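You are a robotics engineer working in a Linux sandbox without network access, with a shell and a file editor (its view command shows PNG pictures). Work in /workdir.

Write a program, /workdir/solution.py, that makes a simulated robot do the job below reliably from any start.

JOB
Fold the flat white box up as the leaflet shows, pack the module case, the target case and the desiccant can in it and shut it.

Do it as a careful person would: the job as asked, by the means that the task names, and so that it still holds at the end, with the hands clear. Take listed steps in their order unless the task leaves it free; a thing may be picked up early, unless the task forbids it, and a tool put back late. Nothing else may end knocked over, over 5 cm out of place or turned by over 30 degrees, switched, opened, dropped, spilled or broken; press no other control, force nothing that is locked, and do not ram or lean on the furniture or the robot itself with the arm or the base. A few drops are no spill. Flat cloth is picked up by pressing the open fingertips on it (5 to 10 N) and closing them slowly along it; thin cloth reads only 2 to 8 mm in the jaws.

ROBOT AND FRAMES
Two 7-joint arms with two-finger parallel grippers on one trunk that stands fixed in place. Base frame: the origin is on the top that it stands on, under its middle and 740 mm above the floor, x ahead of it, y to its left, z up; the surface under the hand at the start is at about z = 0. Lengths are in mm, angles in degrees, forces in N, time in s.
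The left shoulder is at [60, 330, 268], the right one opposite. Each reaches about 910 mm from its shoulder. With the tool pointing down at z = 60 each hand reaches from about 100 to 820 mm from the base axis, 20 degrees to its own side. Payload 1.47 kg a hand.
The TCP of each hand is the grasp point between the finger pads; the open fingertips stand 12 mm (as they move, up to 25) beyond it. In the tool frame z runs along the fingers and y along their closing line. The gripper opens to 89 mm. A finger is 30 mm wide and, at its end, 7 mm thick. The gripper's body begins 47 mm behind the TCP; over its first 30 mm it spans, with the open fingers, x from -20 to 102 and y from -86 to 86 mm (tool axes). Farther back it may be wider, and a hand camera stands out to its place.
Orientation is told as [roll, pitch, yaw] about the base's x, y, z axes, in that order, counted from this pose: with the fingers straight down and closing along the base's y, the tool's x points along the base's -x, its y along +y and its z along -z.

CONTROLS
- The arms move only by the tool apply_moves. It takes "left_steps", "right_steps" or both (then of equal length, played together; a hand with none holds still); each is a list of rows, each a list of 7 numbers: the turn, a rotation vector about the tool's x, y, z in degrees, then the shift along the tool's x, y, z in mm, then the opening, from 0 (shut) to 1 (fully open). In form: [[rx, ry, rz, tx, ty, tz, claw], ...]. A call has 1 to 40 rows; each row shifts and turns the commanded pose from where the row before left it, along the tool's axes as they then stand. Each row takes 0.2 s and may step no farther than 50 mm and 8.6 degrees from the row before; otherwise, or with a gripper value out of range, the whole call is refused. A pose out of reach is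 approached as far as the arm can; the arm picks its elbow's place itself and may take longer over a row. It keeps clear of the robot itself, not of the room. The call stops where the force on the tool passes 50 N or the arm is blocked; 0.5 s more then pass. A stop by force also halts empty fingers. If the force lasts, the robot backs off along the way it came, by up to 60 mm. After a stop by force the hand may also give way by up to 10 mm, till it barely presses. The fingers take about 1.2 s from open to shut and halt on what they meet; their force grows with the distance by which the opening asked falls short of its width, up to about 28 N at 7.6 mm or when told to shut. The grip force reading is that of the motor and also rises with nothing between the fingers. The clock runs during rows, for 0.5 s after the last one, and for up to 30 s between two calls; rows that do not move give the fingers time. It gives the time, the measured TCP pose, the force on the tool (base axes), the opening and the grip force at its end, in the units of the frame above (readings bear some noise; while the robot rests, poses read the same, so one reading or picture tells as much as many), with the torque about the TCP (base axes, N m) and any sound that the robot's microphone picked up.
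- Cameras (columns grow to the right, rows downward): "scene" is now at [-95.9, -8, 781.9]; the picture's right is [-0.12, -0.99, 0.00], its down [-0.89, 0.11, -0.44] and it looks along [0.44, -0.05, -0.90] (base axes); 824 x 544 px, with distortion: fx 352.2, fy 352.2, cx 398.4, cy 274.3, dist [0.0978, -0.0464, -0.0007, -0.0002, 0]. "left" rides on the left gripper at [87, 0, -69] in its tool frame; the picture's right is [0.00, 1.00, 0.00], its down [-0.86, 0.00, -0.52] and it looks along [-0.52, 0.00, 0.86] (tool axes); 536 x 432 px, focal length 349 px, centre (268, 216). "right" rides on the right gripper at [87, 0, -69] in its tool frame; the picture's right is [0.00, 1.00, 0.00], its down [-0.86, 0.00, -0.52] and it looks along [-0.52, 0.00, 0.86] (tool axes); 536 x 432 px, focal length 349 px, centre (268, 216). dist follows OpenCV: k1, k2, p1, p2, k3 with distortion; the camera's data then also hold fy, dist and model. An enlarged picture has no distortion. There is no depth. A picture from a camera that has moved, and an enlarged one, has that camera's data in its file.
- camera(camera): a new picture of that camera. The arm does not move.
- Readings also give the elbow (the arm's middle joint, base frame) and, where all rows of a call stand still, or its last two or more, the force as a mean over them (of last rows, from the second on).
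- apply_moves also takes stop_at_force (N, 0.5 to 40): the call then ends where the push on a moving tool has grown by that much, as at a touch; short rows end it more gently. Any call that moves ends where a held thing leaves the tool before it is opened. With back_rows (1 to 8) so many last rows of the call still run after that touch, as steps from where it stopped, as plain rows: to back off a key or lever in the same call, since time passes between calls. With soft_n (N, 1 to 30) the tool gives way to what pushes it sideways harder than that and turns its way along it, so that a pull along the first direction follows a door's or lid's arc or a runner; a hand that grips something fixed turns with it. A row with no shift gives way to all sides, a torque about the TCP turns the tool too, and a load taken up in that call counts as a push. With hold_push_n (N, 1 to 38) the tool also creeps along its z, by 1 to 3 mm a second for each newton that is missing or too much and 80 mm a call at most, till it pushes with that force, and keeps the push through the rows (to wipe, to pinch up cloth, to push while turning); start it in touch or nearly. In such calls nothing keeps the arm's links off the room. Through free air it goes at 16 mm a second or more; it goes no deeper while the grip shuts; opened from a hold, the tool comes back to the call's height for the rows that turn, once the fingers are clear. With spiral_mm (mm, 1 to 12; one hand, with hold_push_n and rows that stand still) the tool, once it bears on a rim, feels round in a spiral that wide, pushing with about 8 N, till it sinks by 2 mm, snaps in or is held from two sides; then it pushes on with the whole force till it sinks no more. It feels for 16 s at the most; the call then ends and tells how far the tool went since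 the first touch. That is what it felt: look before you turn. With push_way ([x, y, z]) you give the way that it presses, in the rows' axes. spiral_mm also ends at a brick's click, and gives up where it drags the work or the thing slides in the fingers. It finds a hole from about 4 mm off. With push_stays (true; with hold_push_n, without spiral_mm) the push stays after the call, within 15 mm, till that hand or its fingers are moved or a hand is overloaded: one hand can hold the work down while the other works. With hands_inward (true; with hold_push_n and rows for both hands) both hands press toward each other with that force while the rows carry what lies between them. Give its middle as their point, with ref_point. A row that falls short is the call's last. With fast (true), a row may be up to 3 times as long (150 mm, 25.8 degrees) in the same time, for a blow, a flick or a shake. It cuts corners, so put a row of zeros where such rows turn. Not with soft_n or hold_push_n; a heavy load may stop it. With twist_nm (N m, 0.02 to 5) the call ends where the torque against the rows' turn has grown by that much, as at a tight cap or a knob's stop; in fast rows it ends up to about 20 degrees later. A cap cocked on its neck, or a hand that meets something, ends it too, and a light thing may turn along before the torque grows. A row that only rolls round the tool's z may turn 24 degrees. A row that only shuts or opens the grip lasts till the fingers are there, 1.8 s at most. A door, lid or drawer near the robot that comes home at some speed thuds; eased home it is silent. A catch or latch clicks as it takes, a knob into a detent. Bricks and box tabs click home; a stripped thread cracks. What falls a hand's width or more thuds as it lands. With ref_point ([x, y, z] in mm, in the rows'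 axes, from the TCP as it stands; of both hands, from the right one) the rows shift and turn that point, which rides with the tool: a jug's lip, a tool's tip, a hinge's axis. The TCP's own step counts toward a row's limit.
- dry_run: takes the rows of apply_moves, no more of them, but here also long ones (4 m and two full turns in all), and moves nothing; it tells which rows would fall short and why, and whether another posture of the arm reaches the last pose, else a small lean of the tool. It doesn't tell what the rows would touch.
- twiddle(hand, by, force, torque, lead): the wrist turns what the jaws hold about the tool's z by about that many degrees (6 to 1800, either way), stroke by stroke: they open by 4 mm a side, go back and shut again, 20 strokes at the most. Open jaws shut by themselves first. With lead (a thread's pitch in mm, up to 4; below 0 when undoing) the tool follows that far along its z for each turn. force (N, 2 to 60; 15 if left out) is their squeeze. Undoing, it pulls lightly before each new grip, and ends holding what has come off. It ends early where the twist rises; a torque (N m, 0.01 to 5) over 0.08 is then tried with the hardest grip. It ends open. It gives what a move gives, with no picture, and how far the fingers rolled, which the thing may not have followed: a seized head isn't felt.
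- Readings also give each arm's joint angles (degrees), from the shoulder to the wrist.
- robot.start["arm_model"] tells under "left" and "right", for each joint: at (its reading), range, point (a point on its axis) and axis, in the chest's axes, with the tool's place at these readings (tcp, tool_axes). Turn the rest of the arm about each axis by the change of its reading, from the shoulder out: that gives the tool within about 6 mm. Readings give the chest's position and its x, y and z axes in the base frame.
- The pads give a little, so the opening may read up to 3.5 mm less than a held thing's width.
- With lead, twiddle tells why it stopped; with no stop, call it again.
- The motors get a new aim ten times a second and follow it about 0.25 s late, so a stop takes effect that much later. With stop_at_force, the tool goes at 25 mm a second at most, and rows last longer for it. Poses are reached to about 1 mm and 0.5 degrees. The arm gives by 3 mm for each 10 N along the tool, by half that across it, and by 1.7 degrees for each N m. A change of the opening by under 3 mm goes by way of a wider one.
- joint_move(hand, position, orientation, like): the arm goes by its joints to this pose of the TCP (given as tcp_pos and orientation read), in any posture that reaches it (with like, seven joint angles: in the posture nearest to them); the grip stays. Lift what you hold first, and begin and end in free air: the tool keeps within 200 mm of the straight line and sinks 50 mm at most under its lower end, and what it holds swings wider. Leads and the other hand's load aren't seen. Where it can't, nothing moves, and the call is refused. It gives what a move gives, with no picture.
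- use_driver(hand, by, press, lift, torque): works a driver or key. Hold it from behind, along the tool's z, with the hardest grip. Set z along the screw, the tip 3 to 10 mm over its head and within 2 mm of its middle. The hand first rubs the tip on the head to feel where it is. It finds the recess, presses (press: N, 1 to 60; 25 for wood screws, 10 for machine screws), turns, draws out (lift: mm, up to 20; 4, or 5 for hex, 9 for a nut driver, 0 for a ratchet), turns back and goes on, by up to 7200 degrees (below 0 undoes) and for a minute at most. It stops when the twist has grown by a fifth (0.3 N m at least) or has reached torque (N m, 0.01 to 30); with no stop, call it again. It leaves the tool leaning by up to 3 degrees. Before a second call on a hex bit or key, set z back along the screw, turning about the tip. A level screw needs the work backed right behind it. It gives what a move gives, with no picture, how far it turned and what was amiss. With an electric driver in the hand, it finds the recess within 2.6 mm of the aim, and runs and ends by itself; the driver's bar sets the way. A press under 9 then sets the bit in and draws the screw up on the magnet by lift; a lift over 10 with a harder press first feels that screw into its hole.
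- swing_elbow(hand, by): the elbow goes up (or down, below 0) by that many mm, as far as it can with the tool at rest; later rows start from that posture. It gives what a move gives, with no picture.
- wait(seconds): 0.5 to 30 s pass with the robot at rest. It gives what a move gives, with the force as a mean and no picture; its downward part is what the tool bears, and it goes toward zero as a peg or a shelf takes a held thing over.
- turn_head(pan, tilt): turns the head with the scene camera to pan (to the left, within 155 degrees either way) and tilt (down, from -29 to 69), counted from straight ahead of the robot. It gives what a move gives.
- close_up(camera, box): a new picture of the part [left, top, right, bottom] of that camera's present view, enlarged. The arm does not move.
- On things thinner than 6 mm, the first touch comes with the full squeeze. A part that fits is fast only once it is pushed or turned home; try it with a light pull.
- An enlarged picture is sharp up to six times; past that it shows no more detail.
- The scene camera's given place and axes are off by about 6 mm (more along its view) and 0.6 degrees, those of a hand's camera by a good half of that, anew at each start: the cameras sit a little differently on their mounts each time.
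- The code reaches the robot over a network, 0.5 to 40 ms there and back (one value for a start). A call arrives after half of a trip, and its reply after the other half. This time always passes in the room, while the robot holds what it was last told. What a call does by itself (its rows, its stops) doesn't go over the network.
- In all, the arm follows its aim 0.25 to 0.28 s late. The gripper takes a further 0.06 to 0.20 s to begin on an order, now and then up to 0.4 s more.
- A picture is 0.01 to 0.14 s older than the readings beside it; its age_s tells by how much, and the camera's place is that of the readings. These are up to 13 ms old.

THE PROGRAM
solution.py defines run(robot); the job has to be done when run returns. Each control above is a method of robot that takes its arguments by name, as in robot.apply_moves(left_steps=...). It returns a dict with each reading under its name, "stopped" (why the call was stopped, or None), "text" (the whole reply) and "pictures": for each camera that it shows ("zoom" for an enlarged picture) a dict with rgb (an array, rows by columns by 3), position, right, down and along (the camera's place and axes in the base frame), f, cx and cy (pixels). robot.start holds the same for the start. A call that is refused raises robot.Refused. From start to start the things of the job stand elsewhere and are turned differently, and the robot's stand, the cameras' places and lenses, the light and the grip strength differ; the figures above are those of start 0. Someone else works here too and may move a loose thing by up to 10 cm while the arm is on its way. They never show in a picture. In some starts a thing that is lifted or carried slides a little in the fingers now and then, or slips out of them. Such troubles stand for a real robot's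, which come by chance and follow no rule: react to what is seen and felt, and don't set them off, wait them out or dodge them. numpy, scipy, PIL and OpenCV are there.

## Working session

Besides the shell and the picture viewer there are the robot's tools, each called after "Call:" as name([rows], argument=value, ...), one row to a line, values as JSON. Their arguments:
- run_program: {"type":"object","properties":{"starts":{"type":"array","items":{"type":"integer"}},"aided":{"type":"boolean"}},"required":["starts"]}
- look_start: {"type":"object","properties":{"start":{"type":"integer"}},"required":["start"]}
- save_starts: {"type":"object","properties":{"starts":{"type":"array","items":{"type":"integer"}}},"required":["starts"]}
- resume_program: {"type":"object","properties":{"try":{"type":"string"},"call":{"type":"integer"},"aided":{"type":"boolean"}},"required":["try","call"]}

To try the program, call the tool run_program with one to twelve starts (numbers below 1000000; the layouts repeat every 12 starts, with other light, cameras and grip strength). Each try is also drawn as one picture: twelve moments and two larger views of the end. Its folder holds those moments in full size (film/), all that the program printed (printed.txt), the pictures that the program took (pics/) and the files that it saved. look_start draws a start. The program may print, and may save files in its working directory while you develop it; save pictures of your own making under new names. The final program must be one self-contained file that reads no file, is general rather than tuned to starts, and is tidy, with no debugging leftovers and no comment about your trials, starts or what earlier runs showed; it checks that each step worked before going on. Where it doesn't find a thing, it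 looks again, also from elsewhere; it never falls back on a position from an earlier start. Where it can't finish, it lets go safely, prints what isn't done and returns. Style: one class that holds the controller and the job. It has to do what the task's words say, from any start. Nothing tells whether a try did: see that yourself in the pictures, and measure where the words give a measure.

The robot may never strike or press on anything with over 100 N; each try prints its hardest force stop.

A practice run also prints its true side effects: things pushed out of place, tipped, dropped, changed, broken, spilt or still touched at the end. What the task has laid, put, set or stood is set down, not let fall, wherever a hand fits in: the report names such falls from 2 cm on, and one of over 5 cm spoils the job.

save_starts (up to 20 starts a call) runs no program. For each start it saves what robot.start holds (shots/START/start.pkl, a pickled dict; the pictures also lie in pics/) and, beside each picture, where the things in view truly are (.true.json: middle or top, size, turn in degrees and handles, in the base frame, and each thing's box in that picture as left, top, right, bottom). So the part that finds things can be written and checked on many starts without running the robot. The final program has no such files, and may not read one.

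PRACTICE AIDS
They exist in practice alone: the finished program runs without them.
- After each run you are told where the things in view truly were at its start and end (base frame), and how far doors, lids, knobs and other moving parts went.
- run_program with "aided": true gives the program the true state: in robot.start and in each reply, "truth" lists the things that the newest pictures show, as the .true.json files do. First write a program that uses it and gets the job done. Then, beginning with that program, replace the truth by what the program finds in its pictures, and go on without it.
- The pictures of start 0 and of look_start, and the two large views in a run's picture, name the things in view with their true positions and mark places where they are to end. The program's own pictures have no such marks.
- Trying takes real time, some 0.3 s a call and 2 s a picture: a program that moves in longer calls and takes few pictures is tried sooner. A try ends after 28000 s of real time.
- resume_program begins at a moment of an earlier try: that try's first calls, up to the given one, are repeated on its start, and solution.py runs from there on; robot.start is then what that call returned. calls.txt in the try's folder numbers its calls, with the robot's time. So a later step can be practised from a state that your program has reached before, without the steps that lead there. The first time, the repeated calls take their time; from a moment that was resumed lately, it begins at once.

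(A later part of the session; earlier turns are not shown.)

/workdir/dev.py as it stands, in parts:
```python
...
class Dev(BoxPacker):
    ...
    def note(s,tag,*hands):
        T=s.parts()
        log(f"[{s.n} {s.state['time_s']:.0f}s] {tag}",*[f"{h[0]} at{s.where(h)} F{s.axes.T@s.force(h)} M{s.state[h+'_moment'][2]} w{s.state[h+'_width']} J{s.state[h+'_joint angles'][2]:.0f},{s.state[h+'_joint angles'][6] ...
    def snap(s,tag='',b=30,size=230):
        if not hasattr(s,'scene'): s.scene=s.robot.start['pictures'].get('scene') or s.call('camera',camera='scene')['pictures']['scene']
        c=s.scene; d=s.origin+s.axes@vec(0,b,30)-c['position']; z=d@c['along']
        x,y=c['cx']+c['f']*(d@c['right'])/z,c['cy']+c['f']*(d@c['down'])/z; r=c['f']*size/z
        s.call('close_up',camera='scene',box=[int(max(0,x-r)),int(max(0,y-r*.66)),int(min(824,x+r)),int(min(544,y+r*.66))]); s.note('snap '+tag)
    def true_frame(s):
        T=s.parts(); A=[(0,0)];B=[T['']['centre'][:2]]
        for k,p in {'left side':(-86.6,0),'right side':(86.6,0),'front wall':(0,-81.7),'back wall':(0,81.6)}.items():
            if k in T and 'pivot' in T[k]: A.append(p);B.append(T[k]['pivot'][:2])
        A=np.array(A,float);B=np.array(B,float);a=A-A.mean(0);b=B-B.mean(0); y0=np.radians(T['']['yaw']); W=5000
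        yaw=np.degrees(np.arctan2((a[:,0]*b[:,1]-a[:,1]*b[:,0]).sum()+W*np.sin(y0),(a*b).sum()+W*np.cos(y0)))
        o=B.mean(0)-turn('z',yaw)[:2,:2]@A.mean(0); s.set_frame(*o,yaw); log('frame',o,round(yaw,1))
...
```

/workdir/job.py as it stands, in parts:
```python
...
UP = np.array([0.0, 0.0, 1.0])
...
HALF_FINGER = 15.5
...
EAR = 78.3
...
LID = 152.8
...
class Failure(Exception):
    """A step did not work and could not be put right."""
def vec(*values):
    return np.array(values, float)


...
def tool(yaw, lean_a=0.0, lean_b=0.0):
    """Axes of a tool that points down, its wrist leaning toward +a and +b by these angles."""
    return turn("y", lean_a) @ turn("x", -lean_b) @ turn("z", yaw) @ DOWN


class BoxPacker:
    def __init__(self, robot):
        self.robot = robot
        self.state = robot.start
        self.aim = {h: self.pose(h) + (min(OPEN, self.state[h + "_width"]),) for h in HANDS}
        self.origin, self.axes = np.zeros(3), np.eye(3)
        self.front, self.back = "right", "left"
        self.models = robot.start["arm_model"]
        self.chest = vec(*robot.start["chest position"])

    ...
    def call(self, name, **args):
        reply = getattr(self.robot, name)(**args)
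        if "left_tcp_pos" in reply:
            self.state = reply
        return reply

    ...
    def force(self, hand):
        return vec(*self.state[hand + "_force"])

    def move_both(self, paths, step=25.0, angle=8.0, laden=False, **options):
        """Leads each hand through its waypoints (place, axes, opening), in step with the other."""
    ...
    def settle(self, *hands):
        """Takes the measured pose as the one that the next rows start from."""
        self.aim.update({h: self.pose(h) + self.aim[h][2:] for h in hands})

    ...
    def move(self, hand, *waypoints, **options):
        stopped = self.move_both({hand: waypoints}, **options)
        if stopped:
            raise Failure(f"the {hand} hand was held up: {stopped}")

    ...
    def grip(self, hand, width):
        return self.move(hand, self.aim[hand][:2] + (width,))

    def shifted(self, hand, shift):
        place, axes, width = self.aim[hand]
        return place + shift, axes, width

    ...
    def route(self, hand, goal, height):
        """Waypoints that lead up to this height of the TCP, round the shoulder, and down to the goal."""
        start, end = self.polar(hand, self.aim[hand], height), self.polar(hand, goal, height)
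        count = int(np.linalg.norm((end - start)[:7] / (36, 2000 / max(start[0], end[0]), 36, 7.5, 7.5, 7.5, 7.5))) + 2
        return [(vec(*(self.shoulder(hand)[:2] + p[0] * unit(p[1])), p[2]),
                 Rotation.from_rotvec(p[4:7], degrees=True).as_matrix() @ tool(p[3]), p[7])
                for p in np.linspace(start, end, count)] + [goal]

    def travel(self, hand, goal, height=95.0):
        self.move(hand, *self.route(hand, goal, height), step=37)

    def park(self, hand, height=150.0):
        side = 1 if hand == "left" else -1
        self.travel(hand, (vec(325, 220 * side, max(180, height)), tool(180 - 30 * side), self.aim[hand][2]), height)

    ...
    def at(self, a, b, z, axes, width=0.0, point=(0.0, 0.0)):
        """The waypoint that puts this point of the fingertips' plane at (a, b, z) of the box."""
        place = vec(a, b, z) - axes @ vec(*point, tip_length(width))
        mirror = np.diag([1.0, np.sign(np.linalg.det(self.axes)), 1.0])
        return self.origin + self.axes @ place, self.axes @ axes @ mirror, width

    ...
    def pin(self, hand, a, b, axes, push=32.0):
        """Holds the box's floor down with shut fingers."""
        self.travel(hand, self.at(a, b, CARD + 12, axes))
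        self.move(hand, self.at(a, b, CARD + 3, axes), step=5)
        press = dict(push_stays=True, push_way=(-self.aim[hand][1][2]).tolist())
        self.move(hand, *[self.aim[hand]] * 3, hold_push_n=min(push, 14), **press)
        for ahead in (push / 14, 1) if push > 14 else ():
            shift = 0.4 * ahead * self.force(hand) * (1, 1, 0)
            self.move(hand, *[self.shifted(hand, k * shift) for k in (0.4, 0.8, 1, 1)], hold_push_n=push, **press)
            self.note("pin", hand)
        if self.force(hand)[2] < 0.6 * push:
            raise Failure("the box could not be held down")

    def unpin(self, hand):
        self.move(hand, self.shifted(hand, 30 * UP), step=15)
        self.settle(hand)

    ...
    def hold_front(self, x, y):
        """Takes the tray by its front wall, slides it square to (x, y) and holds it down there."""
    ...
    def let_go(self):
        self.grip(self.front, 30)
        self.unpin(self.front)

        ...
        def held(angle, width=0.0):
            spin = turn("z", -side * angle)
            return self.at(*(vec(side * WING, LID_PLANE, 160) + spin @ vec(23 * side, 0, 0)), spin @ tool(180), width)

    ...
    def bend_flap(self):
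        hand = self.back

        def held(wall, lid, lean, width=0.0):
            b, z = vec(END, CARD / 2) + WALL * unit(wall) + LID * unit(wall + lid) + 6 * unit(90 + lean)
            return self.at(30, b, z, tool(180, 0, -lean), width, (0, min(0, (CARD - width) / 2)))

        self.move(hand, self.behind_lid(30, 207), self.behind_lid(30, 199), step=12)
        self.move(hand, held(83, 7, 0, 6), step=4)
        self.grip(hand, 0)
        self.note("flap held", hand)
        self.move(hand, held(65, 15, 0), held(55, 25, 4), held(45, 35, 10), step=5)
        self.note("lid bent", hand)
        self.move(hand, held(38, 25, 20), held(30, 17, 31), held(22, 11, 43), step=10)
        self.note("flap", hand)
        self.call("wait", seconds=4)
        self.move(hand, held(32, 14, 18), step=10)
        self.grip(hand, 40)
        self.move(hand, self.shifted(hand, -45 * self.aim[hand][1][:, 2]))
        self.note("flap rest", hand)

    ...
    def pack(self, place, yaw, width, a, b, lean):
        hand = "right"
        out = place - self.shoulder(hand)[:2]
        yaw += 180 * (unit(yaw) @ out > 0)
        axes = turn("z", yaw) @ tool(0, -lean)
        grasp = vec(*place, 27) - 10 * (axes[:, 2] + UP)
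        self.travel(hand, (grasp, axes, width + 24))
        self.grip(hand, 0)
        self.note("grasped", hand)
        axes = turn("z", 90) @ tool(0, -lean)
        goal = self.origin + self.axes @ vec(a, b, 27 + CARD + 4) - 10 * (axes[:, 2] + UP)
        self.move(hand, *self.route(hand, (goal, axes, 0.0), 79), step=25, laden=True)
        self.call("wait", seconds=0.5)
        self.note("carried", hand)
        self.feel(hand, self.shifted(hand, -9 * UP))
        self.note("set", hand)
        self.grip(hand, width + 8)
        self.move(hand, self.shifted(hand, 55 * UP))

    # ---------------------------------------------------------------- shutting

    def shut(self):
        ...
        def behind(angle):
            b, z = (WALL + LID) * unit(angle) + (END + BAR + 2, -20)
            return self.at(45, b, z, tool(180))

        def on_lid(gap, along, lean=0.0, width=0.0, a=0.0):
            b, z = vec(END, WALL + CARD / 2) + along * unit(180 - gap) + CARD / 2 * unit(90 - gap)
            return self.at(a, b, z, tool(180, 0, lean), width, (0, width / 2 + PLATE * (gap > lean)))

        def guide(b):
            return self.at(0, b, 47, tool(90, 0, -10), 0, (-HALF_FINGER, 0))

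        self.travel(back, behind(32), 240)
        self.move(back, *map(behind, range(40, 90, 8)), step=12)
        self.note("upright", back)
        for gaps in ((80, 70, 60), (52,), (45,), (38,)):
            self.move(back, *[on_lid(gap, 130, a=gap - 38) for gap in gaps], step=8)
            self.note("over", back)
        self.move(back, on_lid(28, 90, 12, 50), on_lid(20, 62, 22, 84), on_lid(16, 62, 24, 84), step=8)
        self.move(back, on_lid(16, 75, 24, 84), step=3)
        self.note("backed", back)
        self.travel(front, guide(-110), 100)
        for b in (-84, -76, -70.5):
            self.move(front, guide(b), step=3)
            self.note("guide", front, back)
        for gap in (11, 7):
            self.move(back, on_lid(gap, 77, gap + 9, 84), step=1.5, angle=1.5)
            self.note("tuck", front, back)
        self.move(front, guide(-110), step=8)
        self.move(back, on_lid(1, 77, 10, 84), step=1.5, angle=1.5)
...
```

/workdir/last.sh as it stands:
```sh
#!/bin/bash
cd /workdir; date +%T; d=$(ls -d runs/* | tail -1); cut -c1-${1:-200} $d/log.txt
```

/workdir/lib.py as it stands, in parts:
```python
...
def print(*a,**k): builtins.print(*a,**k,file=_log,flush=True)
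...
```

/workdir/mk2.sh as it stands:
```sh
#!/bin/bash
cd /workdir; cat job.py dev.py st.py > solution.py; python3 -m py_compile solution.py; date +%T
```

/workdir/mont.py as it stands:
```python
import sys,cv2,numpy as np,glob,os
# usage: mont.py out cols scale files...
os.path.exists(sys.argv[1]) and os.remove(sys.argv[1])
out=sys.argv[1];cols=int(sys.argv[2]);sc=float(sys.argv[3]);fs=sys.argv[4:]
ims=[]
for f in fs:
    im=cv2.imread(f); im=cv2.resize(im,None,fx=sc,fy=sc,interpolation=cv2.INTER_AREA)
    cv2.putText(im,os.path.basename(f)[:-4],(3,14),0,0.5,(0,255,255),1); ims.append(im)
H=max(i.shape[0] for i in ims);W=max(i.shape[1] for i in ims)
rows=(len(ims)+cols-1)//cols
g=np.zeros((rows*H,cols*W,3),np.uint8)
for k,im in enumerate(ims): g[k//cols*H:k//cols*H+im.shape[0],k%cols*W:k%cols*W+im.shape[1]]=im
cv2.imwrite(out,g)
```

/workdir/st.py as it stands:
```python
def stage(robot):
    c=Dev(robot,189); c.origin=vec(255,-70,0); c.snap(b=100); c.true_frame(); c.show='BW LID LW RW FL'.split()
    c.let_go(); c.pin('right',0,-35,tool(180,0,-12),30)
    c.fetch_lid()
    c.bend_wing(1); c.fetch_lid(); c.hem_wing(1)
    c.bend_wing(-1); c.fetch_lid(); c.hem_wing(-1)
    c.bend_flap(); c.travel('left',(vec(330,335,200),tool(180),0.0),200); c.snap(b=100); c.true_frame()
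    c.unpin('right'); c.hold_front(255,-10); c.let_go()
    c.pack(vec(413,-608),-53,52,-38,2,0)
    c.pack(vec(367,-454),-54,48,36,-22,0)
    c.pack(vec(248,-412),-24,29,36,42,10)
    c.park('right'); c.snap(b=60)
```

```bash
cd /workdir && ./last.sh 240
```

```text
16:28:44
[191 415s] snap  | LS=88 RS=88 LF=90 RF=90 LB=84 RB=84 FW=90 WT=83 IW=98 BW=40 LID? LW? RW? [255, -67, 2] 0.0 0
frame [254.8 -67.4] 0.1
[197 422s] pin r at[  0.4 -34.3   2.6] F[ 1.4 -1.4 22.3] M0.05 w0.1 J-13,14 | BW=40 LID? LW? RW? [255, -68, 1] 0.0 0
[198 424s] pin r at[  0.4 -34.2   2.6] F[ 1.3 -0.6 24.1] M0.03 w0.1 J-13,14 | BW=40 LID? LW? RW? [255, -68, 1] 0.0 0
[200 432s] fetched l at[ 44.7  61.8 206.9] F[-0.5  1.6  0.4] M0.0 w50.1 J19,51 | BW=84 LID=6 LW? [255, -68, 1] 0.0 0
[201 434s] at wing l at[105.9  64.2 159.8] F[-0.2  0.2  0.3] M0.04 w49.8 J17,48 | BW=83 LID=6 LW? [255, -68, 1] 0.0 0
[203 437s] wing held l at[105.8  86.8 159.8] F[0.  0.8 0.5] M0.01 w2.9 J16,45 | BW=83 LID=6 LW? [255, -67, 1] 0.0 0
[204 440s] twist l at[ 94.5  67.  159.7] F[ 1.8 -0.   0.6] M0.1 w2.9 J16,-12 | BW=82 LID=8 RW=59 LW? [255, -67, 1] 0.0 0
[205 442s] twist l at[ 78.4  63.8 159.6] F[-0.2 -0.5  2.5] M0.17 w2.9 J16,-50 | BW=82 LID=8 RW=99 LW? [255, -67, 1] 0.0 0
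  <209> stopped in row 2 (right hand): the force on the tool passed its limit at 50 N (the readings are from after the stop); the commanded pose is now the measured one
FAIL the left hand was held up: stopped in row 2 (right hand): the force on the tool passed its limit at 50 N (the readings are from after the stop); the commanded pose is now the measured one
```

```bash
cd /workdir && ls runs/046_start5/film; tail -4 runs/046_start5/calls.txt; python3 -c "
import cv2
im=cv2.imread('runs/046_start5/film.png');print(im.shape);h=im.shape[0]
cv2.imwrite('pics/m.png',im[int(h*0.58):])"
```

```text
00_410s.png
01_410s.png
02_415s.png
03_415s.png
04_415s.png
05_415s.png
06_437s.png
07_437s.png
08_437s.png
09_437s.png
10_452s.png
11_452s.png
206 446.7 s wait
207 448.8 s apply_moves
208 450.8 s apply_moves
209 451.6 s apply_moves
(1000, 1280, 3)
```

View /workdir/pics/m.png

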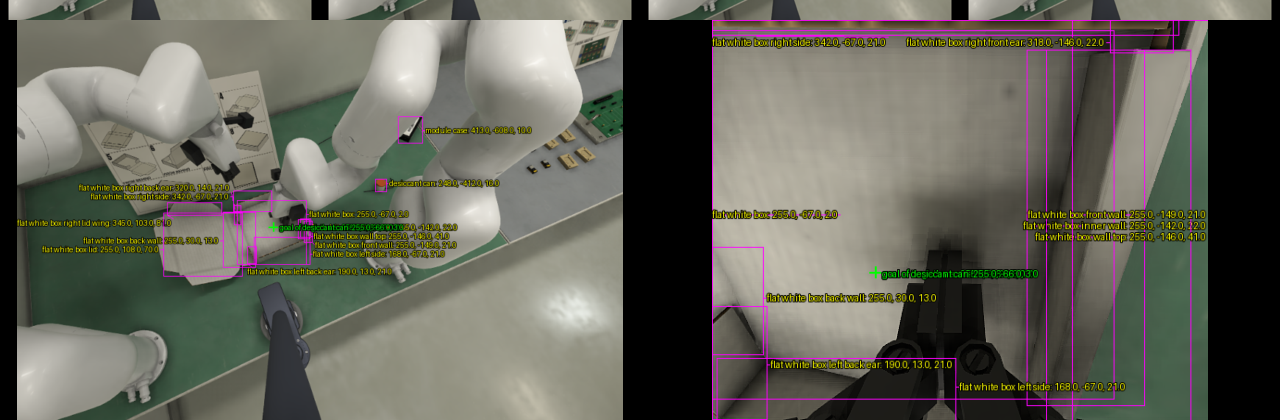

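```bash
cd /workdir
python3 - <<'E'
s=open('job.py').read()
s=s.replace('''                slip = re.search(r"row (\\d+).*left the tool", reply["stopped"] or "")
                if slip and not laden:
                    rest = {h: track[first + int(slip[1]):] for h, track in tracks.items()}
                    return self.move_both(rest, step, angle, **options)
''','''                stop = re.search(r"row (\\d+)(.*)", reply["stopped"] or "")
                jolt = stop and self.holder and self.holder[0] not in paths and f"({self.holder[0]} hand)" in stop[2]
                if jolt:
                    self.settle(self.holder[0])
                    self.press(self.holder[0], 0.85 * self.holder[1])
                if jolt or stop and "left the tool" in stop[2] and not laden:
                    rest = {h: track[first + int(stop[1]):] for h, track in tracks.items()}
                    return self.move_both(rest, step, angle, **options)
''')
i=s.index("        press = dict(push_stays"); j=s.index("    def unpin(")
s=s[:i]+'''        self.press(hand, push)

    def press(self, hand, push):
        """Builds up a lasting push straight down, with no strain to the sides."""
        lasting = dict(push_stays=True, push_way=(-self.aim[hand][1][2]).tolist())
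        self.move(hand, *[self.aim[hand]] * 3, hold_push_n=min(push, 14), **lasting)
        for ahead in (push / 14, 1) if push > 14 else ():
            shift = 0.4 * ahead * self.force(hand) * (1, 1, 0)
            self.move(hand, *[self.shifted(hand, k * shift) for k in (0.4, 0.8, 1, 1)], hold_push_n=push, **lasting)
        self.note("pin", hand)
        self.holder = hand, push
        if self.force(hand)[2] < 0.6 * push - 1:
            raise Failure("the box could not be held down")

'''+s[j:]
s=s.replace('''    def unpin(self, hand):
''','''    def unpin(self, hand):
        self.holder = None
''')
s=s.replace('''        self.models = robot''','''        self.holder = None
        self.models = robot''')
open('job.py','w').write(s)
E
sed -i "s/tool(180,0,-12),30)/tool(180,0,-12),22)/" st.py; ./mk2.sh
```

```text
16:32:35
```

Call:
resume_program(try="044_start5", call=189, aided=true)

```text
start 5: the program ran to its end; ended at 649 s after 84 calls; force stops 1, the hardest at 58 N; side effects: sample target is still touched; picture: runs/047_start5/film.png
truly, at the start (base frame, mm): flat white box middle [151.0, 62.0, 2.0], turned 4.0 degrees; module case middle [413.0, -608.0, 10.0], turned -53.0 degrees; flat white box inside top [151.0, 63.0, 3.0], turned 4.0 degrees; target case middle [367.0, -454.0, 11.0], turned -54.0 degrees; desiccant can middle [248.0, -412.0, 16.0], turned 45.0 degrees; leaflet middle [507.0, 48.0, 133.0], turned -96.0 degrees; flat white box right front ear middle [264.0, -33.0, 2.0], turned to 0.0 degrees (shut 90.0, open 0.0); flat white box right side middle [257.0, 69.0, 2.0], turned to 0.0 degrees (shut 90.0, open 0.0); flat white box inner wall middle [162.0, -85.0, 2.0], turned to 0.0 degrees (shut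 90.0, open 0.0); flat white box wall top middle [160.0, -62.0, 2.0], turned to 0.0 degrees (shut 90.0, open 0.0); flat white box front wall middle [158.0, -39.0, 2.0], turned to -0.0 degrees (shut 90.0, open 0.0); hex key middle [499.0, -352.0, 1.0], turned -78.0 degrees; flat white box right back ear middle [249.0, 170.0, 2.0], turned to 0.0 degrees (shut 90.0, open 0.0); test socket middle [182.0, -979.0, 6.0], turned -84.0 degrees; test socket middle [100.0, -979.0, 6.0], turned -95.0 degrees; hex key middle [259.0, -412.0, 2.0], turned -104.0 degrees
truly, at the end (base frame, mm): flat white box middle [184.0, 25.0, 2.0], turned -13.0 degrees; module case middle [223.0, 0.0, 13.0], turned -91.0 degrees; flat white box inside top [184.0, 26.0, 3.0], turned -13.0 degrees; target case middle [299.0, -30.0, 45.0], turned -90.0 degrees; desiccant can middle [248.0, -412.0, 16.0], turned 45.0 degrees; flat white box right side middle [269.0, 5.0, 21.0], turned to 88.5 degrees (shut 90.0, open 0.0); flat white box right front ear middle [228.0, -66.0, 22.0], turned to 89.6 degrees (shut 90.0, open 0.0); flat white box right back ear middle [266.0, 90.0, 21.0], turned to 80.7 degrees (shut 90.0, open 0.0); flat white box wall top middle [167.0, -52.0, 41.0], turned to 85.2 degrees (shut 90.0, open 0.0); flat white box inner wall middle [167.0, -48.0, 22.0], turned to 93.7 degrees (shut 90.0, open 0.0); flat white box front wall middle [166.0, -55.0, 21.0], turned to 89.2 degrees (shut 90.0, open 0.0); flat white box lid flap middle [237.0, 255.0, 128.0], turned to 57.1 degrees (shut 90.0, open 0.0); flat white box back wall middle [206.0, 121.0, 11.0], turned to 28.6 degrees (shut 90.0, open 0.0); flat white box left front ear middle [105.0, -38.0, 22.0], turned to 89.6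 degrees (shut 90.0, open 0.0); flat white box right lid wing middle [299.0, 173.0, 80.0], turned to 100.8 degrees (shut 90.0, open 0.0); flat white box left side middle [99.0, 44.0, 21.0], turned to 88.4 degrees (shut 90.0, open 0.0)
truly, parts that move: flat white box right front ear turns from 90 (shut) to 0 (open) degrees: 0 at the start, 0 to 89.9 on the way, 89.6 at the end; flat white box right side turns from 90 (shut) to 0 (open) degrees: 0 at the start, 0 to 88.5 on the way, 88.5 at the end; flat white box inner wall turns from 90 (shut) to 0 (open) degrees: 0 at the start, 0 to 97.6 on the way, 93.7 at the end; flat white box wall top turns from 90 (shut) to 0 (open) degrees: 0 at the start, 0 to 85.2 on the way, 85.2 at the end; flat white box front wall turns from 90 (shut) to 0 (open) degrees: -0 at the start, -0 to 89.6 on the way, 89.2 at the end; flat white box right back ear turns from 90 (shut) to 0 (open) degrees: 0 at the start, 0 to 88.9 on the way, 80.7 at the end; flat white box lid flap turns from 90 (shut) to 0 (open) degrees: 1 at the start, -1.9 to 99.2 on the way, 57.1 at the end; flat white box left side turns from 90 (shut) to 0 (open) degrees: 88.5 at the start, 88.4 to 88.5 on the way, 88.4 at the end
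```

```bash
cd /workdir && ./last.sh 240
```

```text
16:43:41
[191 415s] snap  | LS=88 RS=88 LF=90 RF=90 LB=84 RB=84 FW=90 WT=83 IW=98 BW=40 LID? LW? RW? [255, -67, 2] 0.0 0
frame [254.8 -67.4] 0.1
[198 424s] pin r at[  1.3 -34.2   2.7] F[-2.4 -1.2 26.8] M-0.01 w0.1 J-14,12 | BW=40 LID? LW? RW? [255, -68, 1] 0.0 0
[200 432s] fetched l at[ 45.6  61.8 206.5] F[-1.1  0.2 -0.4] M0.0 w49.4 J19,51 | BW=84 LID=6 LW? [255, -68, 1] 0.0 0
[201 435s] at wing l at[105.3  64.1 159.9] F[0.9 0.3 0.1] M-0.06 w49.4 J17,48 | BW=83 LID=6 LW? [255, -68, 1] 0.0 0
[203 438s] wing held l at[105.7  86.6 159.4] F[ 0.7 -0.   0.7] M-0.02 w2.7 J16,45 | BW=83 LID=6 LW? [255, -68, 1] 0.0 0
[204 441s] twist l at[ 94.2  66.8 159.4] F[ 2.5  0.2 -0.8] M0.14 w3.4 J16,-12 | BW=82 LID=8 RW=59 LW? [255, -68, 2] 0.0 0
[205 444s] twist l at[ 78.5  64.5 159.3] F[-0.7  0.3 -0.1] M0.08 w3.4 J16,-50 | BW=81 LID=8 RW=99 LW? [255, -68, 1] 0.0 0
[209 453s] wing rest l at[ 92.8  65.7 208.1] F[-0.3  0.1 -0.3] M0.03 w24.7 J16,-17 | BW=36 RW=56 LID? LW? FL? [255, -68, 2] 0.0 0
[211 463s] fetched l at[ 44.1  62.4 206.7] F[ 0.8  0.1 -0.3] M-0.03 w50.0 J28,50 | BW=83 LID=6 RW=56 LW? [255, -68, 1] 0.0 0
[213 468s] astride l at[102.5  84.6 159.6] F[0.2 0.5 0.2] M-0.01 w51.4 J30,96 | BW=83 LID=6 RW=56 LW? [255, -68, 2] 0.0 0
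[214 470s] hem l at[ 96.9  94.1 159.1] F[ 0.4  1.2 -0.2] M-0.02 w37.6 J30,106 | BW=83 LID=6 RW=56 LW? [255, -68, 2] 0.0 0
[215 471s] hem l at[ 95.3  88.  160.3] F[0.6 0.4 0.9] M0.03 w32.3 J29,89 | BW=83 LID=6 RW=60 LW? [255, -68, 2] 0.0 0
  <216> stopped in row 5 (left hand): the held thing left the tool; the commanded pose is now the measured one
[217 475s] hem l at[ 91.9  83.2 160.1] F[ 5.9  0.6 -0.8] M0.08 w27.4 J28,71 | BW=85 LID=7 RW=87 LW? [255, -68, 1] 0.0 0
[218 477s] hem l at[ 84.5  79.7 160.6] F[6.1 1.4 1.1] M0.04 w21.1 J28,51 | BW=85 LID=7 RW=115 LW? [252, -66, 1] 2.0 0
[219 481s] hem l at[ 76.4  83.6 160.8] F[7.4 1.4 2.3] M0.06 w13.1 J27,46 | BW=85 LID=6 RW=146 LW? [251, -65, 1] 3.0 0
[220 482s] hem shut l at[ 75.4  84.3 161. ] F[5.4 0.9 1.6] M0.12 w5.6 J28,46 | BW=87 LID=4 RW=172 LW? [251, -65, 1] 3.0 0
[223 491s] hem rest l at[ 71.7  64.1 208.1] F[0.8 0.8 0.4] M0.0 w50.1 J28,48 | BW=84 RW=101 LID? LW? [251, -66, 2] 3.0 0
[224 496s] at wing l at[-106.7   63.7  159.1] F[-0.6 -0.1 -0.7] M-0.01 w50.1 J38,60 | BW=83 LID=6 RW? [251, -66, 1] 3.0 0
[226 499s] wing held l at[-107.1   87.3  158.7] F[-0.  -0.2  0.4] M0.0 w2.9 J36,57 | BW=82 LID=6 LW=-2 RW? [251, -66, 2] 3.0 0
[227 502s] twist l at[-96.9  67.7 158.8] F[-5.7  0.7  0.9] M-0.04 w2.9 J48,111 | BW=86 LID=4 LW=57 RW? [252, -66, 2] 2.0 0
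[228 505s] twist l at[-82.9  64.  158.7] F[-8.4  2.3  2. ] M-0.04 w3.0 J56,145 | BW=88 LID=3 LW=98 FL=-2 RW? [253, -65, 2] 2.0 0
[232 518s] wing rest l at[-93.4  66.2 209.2] F[-0.1  0.2 -0.7] M0.0 w24.7 J45,115 | BW=39 LW=56 LID? RW? FL? [254, -66, 2] 2.0 0
[234 530s] fetched l at[ 43.6  63.1 206.9] F[ 0.3  0.2 -0.6] M0.01 w49.7 J25,50 | BW=84 LID=6 RW=101 LW? [254, -66, 1] 2.0 0
[236 540s] astride l at[-103.    84.2  159.4] F[0.5 0.2 0.3] M-0.02 w51.6 J26,11 | BW=83 LID=6 LW=56 RW? [254, -66, 1] 2.0 0
[237 544s] hem l at[-97.2  93.6 160. ] F[-0.3  1.1 -0.2] M0.04 w38.4 J22,-2 | BW=83 LID=6 LW=56 RW? [254, -66, 1] 2.0 0
[238 546s] hem l at[-95.4  88.7 160.1] F[-1.5  1.5  0.3] M0.02 w31.3 J26,15 | BW=83 LID=6 LW=64 RW? [254, -66, 1] 2.0 0
[239 548s] hem l at[-92.   82.7 159.8] F[-3.5  1.2  0.9] M-0.09 w28.3 J28,33 | BW=83 LID=6 LW=92 RW? [254, -66, 1] 2.0 0
[240 550s] hem l at[-85.9  78.8 159.7] F[-5.  -0.9  0.7] M-0.08 w22.1 J32,52 | BW=84 LID=6 LW=122 RW? [255, -65, 1] 1.0 0
[241 553s] hem l at[-77.   83.2 159.7] F[-5.7  1.   1.7] M-0.02 w11.8 J32,55 | BW=84 LID=6 LW=155 RW? [256, -65, 1] 0.0 0
[242 559s] hem shut l at[-76.4  83.5 159.8] F[-3.1  1.   0.4] M-0.03 w5.5 J32,55 | BW=86 LID=6 LW=172 RW? [256, -65, 1] 0.0 0
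[245 568s] hem rest l at[-73.   63.6 206.9] F[-0.1  0.3 -0.1] M0.03 w49.9 J32,57 | BW=84 LW=103 LID? RW? [257, -65, 1] 0.0 0
[248 578s] flap held l at[ 29.4  85.5 198.6] F[-0.  -0.2  0. ] M0.03 w2.7 J26,48 | BW=85 LID=6 RW=101 LW? [257, -65, 2] 0.0 0
[249 581s] lid bent l at[ 29.7 134.3 190.8] F[-1.3  2.9 11.5] M0.01 w3.4 J27,49 | BW=63 LID=15 RW=101 FL=22 LW? [257, -65, 1] 0.0 0
[250 587s] flap l at[ 29.3 243.7 104.2] F[2.1 4.9 4.2] M-0.06 w3.0 J34,70 | BW=18 LID=15 LW=103 RW=101 FL=99 [257, -65, 1] 0.0 0
[254 600s] flap rest l at[ 29.5 205.5 180.1] F[-0.2  0.   0.2] M-0.01 w39.9 J25,46 | BW=32 LID=10 RW=101 FL=57 LW? [257, -66, 1] 0.0 0
[256 602s] snap  | BW=33 FL=57 LID? LW? RW? [257, -66, 1] 0.0 0
frame [256.6 -65.6] 0.3
[259 606s] front held r at[ -0.3 -77.7   7. ] F[-1.  -0.8  0. ] M0.01 w9.3 J1,43 | BW=33 FL=57 LID? LW? RW? [257, -65, 2] 0.0 0
[260 608s] slid r at[ -1.  -78.    9.6] F[ 0.1  0.5 -0.8] M-0.01 w9.3 J6,50 | BW=33 FL=57 LID? LW? RW? [254, -10, 4] 0.0 0
[264 618s] grasped r at[ 158.1 -598.6    5.6] F[-0.7  0.1  0.4] M-0.01 w52.1 J-33,0 | BW=32 LID=9 LW=103 RW=101 FL=57 [254, -10, 2] 0.0 0
[267 631s] carried r at[-36.2  10.3  21.5] F[ 0.1  2.8 16.3] M-0.09 w52.1 J10,154 | BW=31 FL=57 LID? LW? RW? [185, 26, 1] -13.0 0
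[268 632s] set r at[-35.8  11.2  17.8] F[-0.2 -0.2  0.2] M0.01 w52.1 J11,154 | BW=31 FL=57 LID? LW? RW? [184, 25, 2] -13.0 0
[272 641s] grasped r at[ 112.  -444.9    1.5] F[-0.3  0.  -0.1] M0.03 w47.7 J-44,30 | BW=31 LID=9 LW=103 RW=101 FL=57 [184, 24, 2] -13.0 0
  <273> stopped in row 35 (right hand): the force on the tool passed its limit at 58 N (the readings are from after the stop); the commanded pose is now the measured one
FAIL the right hand was held up: stopped in row 35 (right hand): the force on the tool passed its limit at 58 N (the readings are from after the stop); the commanded pose is now the measured one
```

```bash
cd /workdir && ls runs/047_start5/film; tail -14 runs/047_start5/calls.txt; python3 mont.py pics/m.png 2 0.75 $(ls runs/047_start5/film/* | tail -3) runs/047_start5/pics/$(ls runs/047_start5/pics | grep png | tail -1)
```

```text
00_410s.png
01_415s.png
02_438s.png
03_463s.png
04_489s.png
05_516s.png
06_516s.png
07_544s.png
08_573s.png
09_603s.png
10_639s.png
11_649s.png
260 607.9 s apply_moves
261 609.1 s apply_moves
262 610.0 s apply_moves
263 616.1 s apply_moves
264 618.0 s apply_moves
265 626.5 s apply_moves
266 629.7 s apply_moves
267 630.7 s wait
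268 632.4 s apply_moves
269 633.6 s apply_moves
270 634.7 s apply_moves
271 639.3 s apply_moves
272 641.3 s apply_moves
273 649.1 s apply_moves
```

View /workdir/pics/m.png

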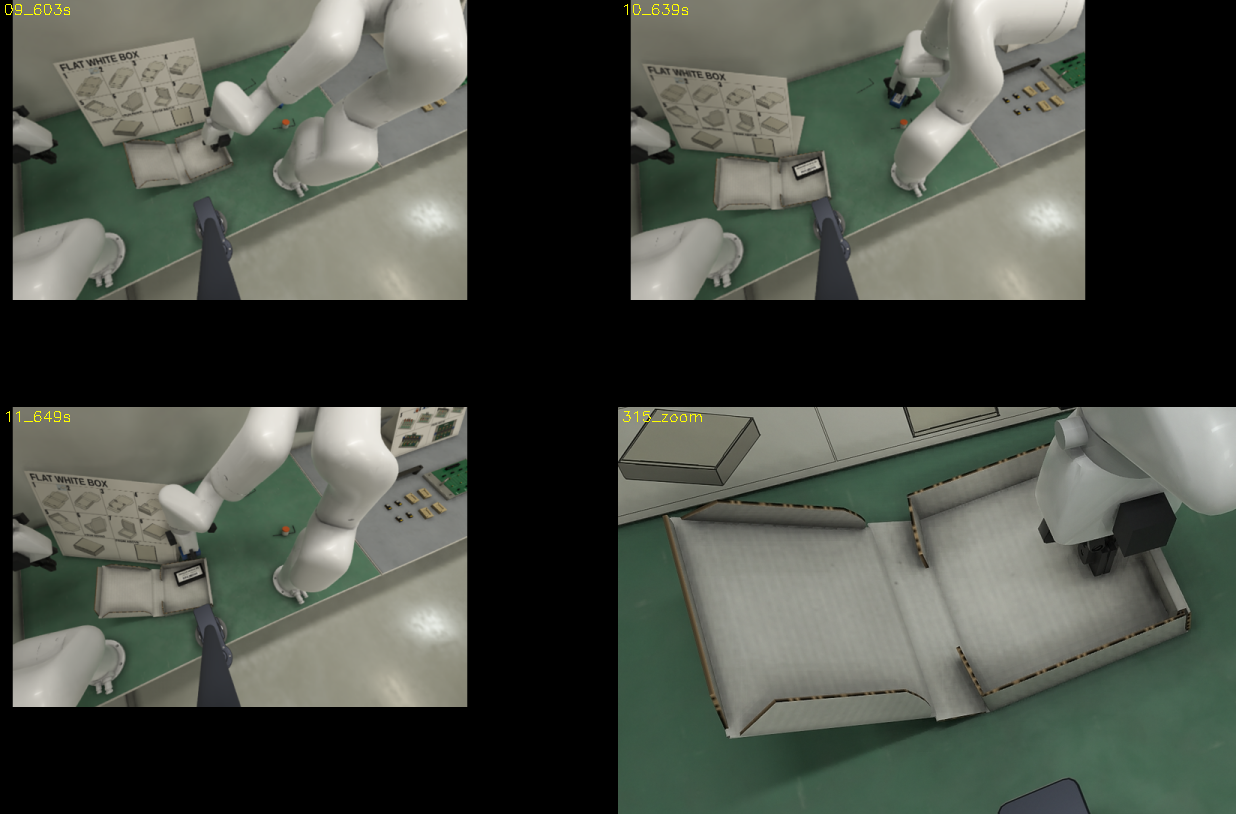

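```bash
cd /workdir
python3 - <<'E'
s=open('job.py').read()
s=s.replace('''    def travel(self, hand, goal, height=95.0):
        self.move(hand, *self.route(hand, goal, height), step=37)
''','''    def travel(self, hand, goal, height=95.0, **options):
        """Goes to the goal through free air in legs, as the errors of relative steps add up."""
        *route, _ = self.route(hand, goal, height)
        legs = len(route) // 12 + 1
        for k in range(legs):
            self.move(hand, *route[k * len(route) // legs:(k + 1) * len(route) // legs], step=37, **options)
            self.settle(hand)
        self.move(hand, route[-1], goal, **options)
''')
s=s.replace('''        self.move(hand, held(65, 15, 0), held(55, 25, 4), held(45, 35, 10), step=5)
        self.note("lid bent", hand)
        self.move(hand, held(38, 25, 20), held(30, 17, 31), held(22, 11, 43), step=10)''','''        self.move(hand, held(69, 7, 10), held(55, 7, 21), held(41, 7, 32), held(28, 5, 44), step=10)''').replace("held(32, 14, 18)","held(40, 3, 17)")
s=s.replace('''        self.move(hand, *self.route(hand, (goal, axes, 0.0), 79), step=25, laden=True)
        self.call("wait", seconds=0.5)''','''        self.travel(hand, (goal, axes, 0.0), 84, laden=True)
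        self.call("wait", seconds=3)''')
s=s.replace('''        self.move(hand, self.shifted(hand, 55 * UP))
''','''        self.move(hand, self.shifted(hand, 55 * UP))
        self.call("wait", seconds=3)
        self.note("empty", hand)
''')
s=s.replace('''        def guide(b):
            return self.at(0, b, 47, tool(90, 0, -10), 0, (-HALF_FINGER, 0))
''','''        def guide(b, z=47.0, lean=10.0):
            return self.at(15, b, z, tool(90, 0, -lean), 0, (-HALF_FINGER, 0))
''')
s=s.replace('''        for gaps in ((80, 70, 60), (52,), (45,), (38,)):
            self.move(back, *[on_lid(gap, 130, a=gap - 38) for gap in gaps], step=8)
            self.note("over", back)
        self.move(back, on_lid(28, 90, 12, 50),''','''        self.move(back, on_lid(80, 130, 5, a=45), on_lid(70, 130, 12, a=45), on_lid(62, 130, 16, a=45), step=8)
        self.note("broken", back)
        self.grip(front, 20)
        self.move(front, self.at(0, -EAR, 48, tool(180), 20), self.at(0, -120, 55, tool(180, 0, -10)), step=10)
        self.travel(front, guide(-95, 20, 20), 70)
        self.move(front, guide(-83.5, 20, 20), step=4)
        self.note("stop", front)
        for gap in (52, 45, 38):
            self.move(back, on_lid(gap, 130, 16, a=gap - 20), step=8)
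            self.note("over", back)
        self.move(back, on_lid(28, 90, 18, 50),''')
s=s.replace("self.travel(front, guide(-110), 100)","self.move(front, guide(-100, 30, 20), guide(-105), step=8)")
s=s.replace("self.travel(back, behind(32), 240)","self.travel(back, behind(28), 220)").replace("range(40, 90, 8)), step=12)","range(32, 90, 8)), step=12)")
open('job.py','w').write(s)
E
cat > st.py <<'E'
def stage(robot):
    c=Dev(robot,256); c.origin=vec(255,-70,0); c.snap(b=100); c.true_frame(); c.show='BW LID LW RW FL'.split()
    c.unpin('right'); c.hold_front(255,0); c.let_go()
    c.pack(vec(413,-608),-53,52,-38,5,0)
    c.pack(vec(367,-454),-54,48,36,-19,0)
    c.pack(vec(248,-412),-24,29,36,45,10)
    c.park('right'); c.snap(b=60); c.true_frame()
    c.hold_front(255,0); c.shut(); c.park('left'); c.park('right'); c.snap(b=0,size=150)
E
./mk2.sh
```

```text
16:46:10
```

Call:
resume_program(try="047_start5", call=256, aided=true)

```text
start 5: the program ran to its end; ended at 767 s after 86 calls; force stops 0; side effects: none; picture: runs/048_start5/film.png
truly, at the start (base frame, mm): flat white box middle [151.0, 62.0, 2.0], turned 4.0 degrees; module case middle [413.0, -608.0, 10.0], turned -53.0 degrees; flat white box inside top [151.0, 63.0, 3.0], turned 4.0 degrees; target case middle [367.0, -454.0, 11.0], turned -54.0 degrees; desiccant can middle [248.0, -412.0, 16.0], turned 45.0 degrees; leaflet middle [507.0, 48.0, 133.0], turned -96.0 degrees; flat white box right front ear middle [264.0, -33.0, 2.0], turned to 0.0 degrees (shut 90.0, open 0.0); flat white box right side middle [257.0, 69.0, 2.0], turned to 0.0 degrees (shut 90.0, open 0.0); flat white box inner wall middle [162.0, -85.0, 2.0], turned to 0.0 degrees (shut 90.0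, open 0.0); flat white box wall top middle [160.0, -62.0, 2.0], turned to 0.0 degrees (shut 90.0, open 0.0); flat white box front wall middle [158.0, -39.0, 2.0], turned to -0.0 degrees (shut 90.0, open 0.0); hex key middle [499.0, -352.0, 1.0], turned -78.0 degrees; flat white box right back ear middle [249.0, 170.0, 2.0], turned to 0.0 degrees (shut 90.0, open 0.0); test socket middle [182.0, -979.0, 6.0], turned -84.0 degrees; test socket middle [100.0, -979.0, 6.0], turned -95.0 degrees; hex key middle [259.0, -412.0, 2.0], turned -104.0 degrees
truly, at the end (base frame, mm): flat white box middle [256.0, -1.0, 2.0], turned 0.0 degrees; module case middle [289.0, -15.0, 13.0], turned -69.0 degrees; flat white box inside top [256.0, 1.0, 3.0], turned 0.0 degrees; target case middle [369.0, -40.0, 11.0], turned -89.0 degrees; desiccant can middle [359.0, 21.0, 14.0], turned -4.0 degrees; flat white box right lid wing middle [335.0, 77.0, 108.0], turned to 100.5 degrees (shut 90.0, open 0.0); flat white box lid middle [255.0, 92.0, 108.0], turned to 48.1 degrees (shut 90.0, open 0.0); flat white box lid flap middle [256.0, 66.0, 191.0], turned to 45.8 degrees (shut 90.0, open 0.0); leaflet middle [497.0, 213.0, 133.0], turned -107.0 degrees; flat white box wall top middle [256.0, -79.0, 41.0], turned to 87.5 degrees (shut 90.0, open 0.0); flat white box right back ear middle [320.0, 80.0, 21.0], turned to 85.6 degrees (shut 90.0, open 0.0); flat white box right front ear middle [319.0, -79.0, 21.0], turned to 89.5 degrees (shut 90.0, open 0.0); flat white box back wall middle [255.0, 93.0, 17.0], turned to 51.9 degrees (shut 90.0, open 0.0); flat white box left lid wing middle [177.0, 77.0, 108.0], turned to 102.6 degrees (shut 90.0, open 0.0); flat white box front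 wall middle [256.0, -83.0, 21.0], turned to 89.2 degrees (shut 90.0, open 0.0); flat white box inner wall middle [256.0, -76.0, 22.0], turned to 91.4 degrees (shut 90.0, open 0.0)
truly, parts that move: flat white box right front ear turns from 90 (shut) to 0 (open) degrees: 0 at the start, 0 to 89.9 on the way, 89.5 at the end; flat white box right side turns from 90 (shut) to 0 (open) degrees: 0 at the start, 0 to 88.7 on the way, 88.7 at the end; flat white box inner wall turns from 90 (shut) to 0 (open) degrees: 0 at the start, 0 to 97.6 on the way, 91.4 at the end; flat white box wall top turns from 90 (shut) to 0 (open) degrees: 0 at the start, 0 to 88 on the way, 87.5 at the end; flat white box front wall turns from 90 (shut) to 0 (open) degrees: -0 at the start, -0 to 89.6 on the way, 89.2 at the end; flat white box right back ear turns from 90 (shut) to 0 (open) degrees: 0 at the start, 0 to 90.1 on the way, 85.6 at the end; flat white box lid flap turns from 90 (shut) to 0 (open) degrees: 1 at the start, -1.9 to 99.2 on the way, 45.8 at the end; flat white box left side turns from 90 (shut) to 0 (open) degrees: 88.5 at the start, 88.4 to 88.7 on the way, 88.7 at the end
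```

```bash
cd /workdir && ./last.sh 240
```

```text
16:57:27
[258 602s] snap  | LS=88 RS=88 LF=90 RF=90 LB=84 RB=82 FW=89 WT=83 IW=96 BW=33 LID=10 FL=57 LW? RW? [257, -66, 2] 0.0 0
frame [256.6 -65.6] 0.3
[262 607s] front held r at[ -0.9 -78.    9.3] F[-0.1  0.4  0.4] M-0.05 w9.5 J1,43 | BW=33 LID=10 FL=57 LW? RW? [257, -65, 2] 0.0 0
[263 609s] slid r at[ -1.1 -78.    8.9] F[ 0.5 -2.2  3.3] M-0.13 w9.1 J7,51 | BW=32 RW=101 FL=57 LID? LW? [254, 0, 2] 0.0 0
[269 621s] grasped r at[ 161.  -607.4    5.8] F[-0.4  0.4  0.3] M0.03 w51.8 J-31,0 | BW=32 LID=10 LW=103 RW=101 FL=57 [254, 0, 2] 0.0 0
[274 632s] carried r at[-33.7  10.7  21.6] F[-0.1  1.5 18.2] M-0.02 w51.5 J12,156 | BW=31 RW=101 FL=57 LID? LW? [161, 53, 2] -17.0 0
[275 633s] set r at[-33.5  10.9  21.6] F[-0.3 -0.3  0.9] M0.03 w51.5 J12,156 | BW=31 RW=101 FL=57 LID? LW? [161, 53, 2] -17.0 0
[278 640s] empty r at[-33.5  10.6  77.8] F[ 0.   0.4 -0.8] M0.04 w59.5 J12,153 | BW=31 RW=101 FL=57 LID? LW? [161, 53, 2] -17.0 0
[282 648s] grasped r at[ 112.7 -453.9    4.4] F[0.6 0.8 0. ] M-0.01 w48.0 J-42,32 | BW=31 LID=9 LW=103 RW=101 FL=57 [161, 53, 2] -17.0 0
[286 658s] carried r at[ 36.3 -21.6  11.3] F[-0.4 -0.5 -0.9] M-0.01 w48.0 J4,144 | BW=31 LID=9 RW=101 FL=57 LW? [161, 53, 2] -17.0 0
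[287 659s] set r at[ 36.  -20.8   8.3] F[-0.7 -0.4  0.1] M0.07 w48.0 J4,144 | BW=31 LID=9 RW=101 FL=57 LW? [161, 53, 2] -17.0 0
[290 665s] empty r at[ 36.9 -21.1  65.3] F[-0.2  0.2 -0.2] M0.02 w56.0 J5,143 | BW=31 LID=9 RW=101 FL=57 LW? [161, 53, 2] -17.0 0
[294 674s] grasped r at[  -6.5 -411.4    2.9] F[ 1.3 -2.3  6.1] M0.05 w28.6 J-51,22 | BW=31 LID=9 LW=103 RW=101 FL=57 [161, 53, 2] -17.0 0
[298 687s] carried r at[35.2 48.6  9.6] F[-0.7  0.2  0.1] M-0.01 w28.6 J-4,130 | BW=31 LID=9 RW=101 FL=57 LW? [153, 59, 2] -12.0 0
[299 688s] set r at[35.3 48.8  7.5] F[-0.4 -0.3 -0.8] M0.02 w28.6 J-4,130 | BW=31 LID=9 RW=101 FL=57 LW? [153, 59, 2] -12.0 0
[302 694s] empty r at[35.  49.2 62.7] F[-1.9 -2.1 -0.9] M-0.04 w37.0 J-6,136 | BW=31 LID=9 RW=101 FL=57 LW? [153, 59, 2] -12.0 0
[306 700s] snap  | BW=31 LID=9 LW=103 RW=101 FL=57 [153, 59, 2] -12.0 0
frame [153.   59.1] -12.0
[310 707s] front held r at[ -0.2 -77.8   8.7] F[-0.1 -0.3  0. ] M-0.06 w9.8 J2,88 | BW=31 RW=101 FL=57 LID? LW? [153, 60, 2] -12.0 0
[311 711s] slid r at[  0.7 -77.1   8.6] F[-5.   2.6  5.5] M0.3 w9.8 J-11,53 | BW=31 RW=101 FL=57 LID? LW? [255, 2, 2] 1.0 0
[314 720s] upright l at[ 45.7 103.1 172.6] F[0.4 0.  0.1] M-0.01 w0.0 J18,36 | BW=74 LID=19 LW=103 RW=101 FL=57 [256, 1, 2] 1.0 0
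[315 722s] broken l at[ 46.5  29.  154.7] F[0.9 0.1 0.5] M0.02 w0.0 J15,28 | BW=91 LID=27 LW=103 RW=101 FL=57 [256, 1, 2] 1.0 0
[321 733s] stop r at[ 15.7 -99.2  14.3] F[ 0.7 -0.5  1.2] M0.01 w0.0 J-26,82 | BW=91 LID=27 LW=103 RW=101 FL=57 [256, 0, 2] 1.0 0
[322 734s] over l at[ 33.3   9.6 142.7] F[0.2 1.4 1.3] M0.02 w0.0 J18,30 | BW=91 LID=36 LW=103 RW=101 FL=57 [256, 0, 2] 1.0 0
[323 735s] over l at[ 26.1  -2.4 132.7] F[-0.2  0.6  0.9] M-0.02 w0.0 J20,32 | BW=91 LID=43 LW=103 RW=101 FL=57 [256, 0, 2] 1.0 0
[324 736s] over l at[ 19.4 -13.3 121.9] F[ 0.8  0.9 -0.5] M0.03 w0.0 J21,34 | BW=91 LID=50 LW=103 RW=101 FL=57 [256, 0, 2] 0.0 0
[326 742s] backed l at[ 0.9 49.4 47.6] F[0.9 1.1 0.3] M0.06 w84.5 J8,-10 | BW=91 LID=70 LW=103 RW=101 FL=57 [256, -2, 2] 0.0 0
[328 746s] guide r at[ 15.5 -98.9  44.7] F[ 0.  -0.6  1.2] M0.0 w0.0 J-0,120 l at[ 0.9 49.4 48.6] F[-1.   1.4  2.3] M-0.01 w85.0 J8,-10 | BW=90 LID=70 LW=103 RW=101 FL=61 [256, -2, 2] 0.0 0
[329 747s] guide r at[ 15.7 -91.4  43.6] F[ 1.4 -2.1 -0.9] M0.02 w0.0 J1,120 l at[ 0.9 49.4 49.4] F[-0.3  0.3  3.3] M-0.01 w85.7 J8,-10 | BW=85 LID=75 LW=103 RW=101 FL=70 [256, -2, 2] 0.0 0
[330 748s] guide r at[ 15.5 -86.4  44. ] F[ 0.4 -3.7  0. ] M0.01 w0.0 J1,121 l at[ 0.7 48.9 50.2] F[-1.4  0.7  5.3] M-0.07 w85.9 J8,-10 | BW=84 LID=74 LW=103 RW=101 FL=79 [256, -2, 2] 0.0 0
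[331 749s] tuck r at[ 15.1 -86.9  43.4] F[-0.2 -3.4  0. ] M0.01 w0.0 J1,121 l at[ 2.  45.3 48.9] F[-1.5  0.7  9.9] M-0.06 w87.3 J11,2 | BW=84 LID=75 LW=103 RW=101 FL=79 [256, -2, 2] 0.0 0
[332 751s] tuck r at[ 15.  -87.2  43.3] F[-1.3 -4.4 -3. ] M0.05 w0.0 J1,122 l at[ 2.2 45.1 46.6] F[-1.2  2.2 12.3] M0.1 w87.3 J14,15 | BW=84 LID=77 LW=103 RW=101 FL=84 [256, -1, 1] 0.0 0
  <333> stopped in row 4 (left hand): the held thing left the tool; the commanded pose is now the measured one
[335 755s] down l at[ 1.  46.5 39.3] F[-1.2  1.5  3.8] M-0.03 w84.7 J18,33 | BW=91 LID=85 LW=103 RW=100 FL=42 [256, -1, 2] 0.0 0
[336 757s] free l at[ 0.7 52.  77.8] F[0.8 1.1 0.4] M0.0 w84.1 J18,35 | BW=82 LID=69 LW=103 RW=100 FL=46 [256, -1, 2] 0.0 0
[342 766s] snap  | BW=52 LID=48 LW=103 RW=100 FL=46 [256, -1, 2] 0.0 0
```

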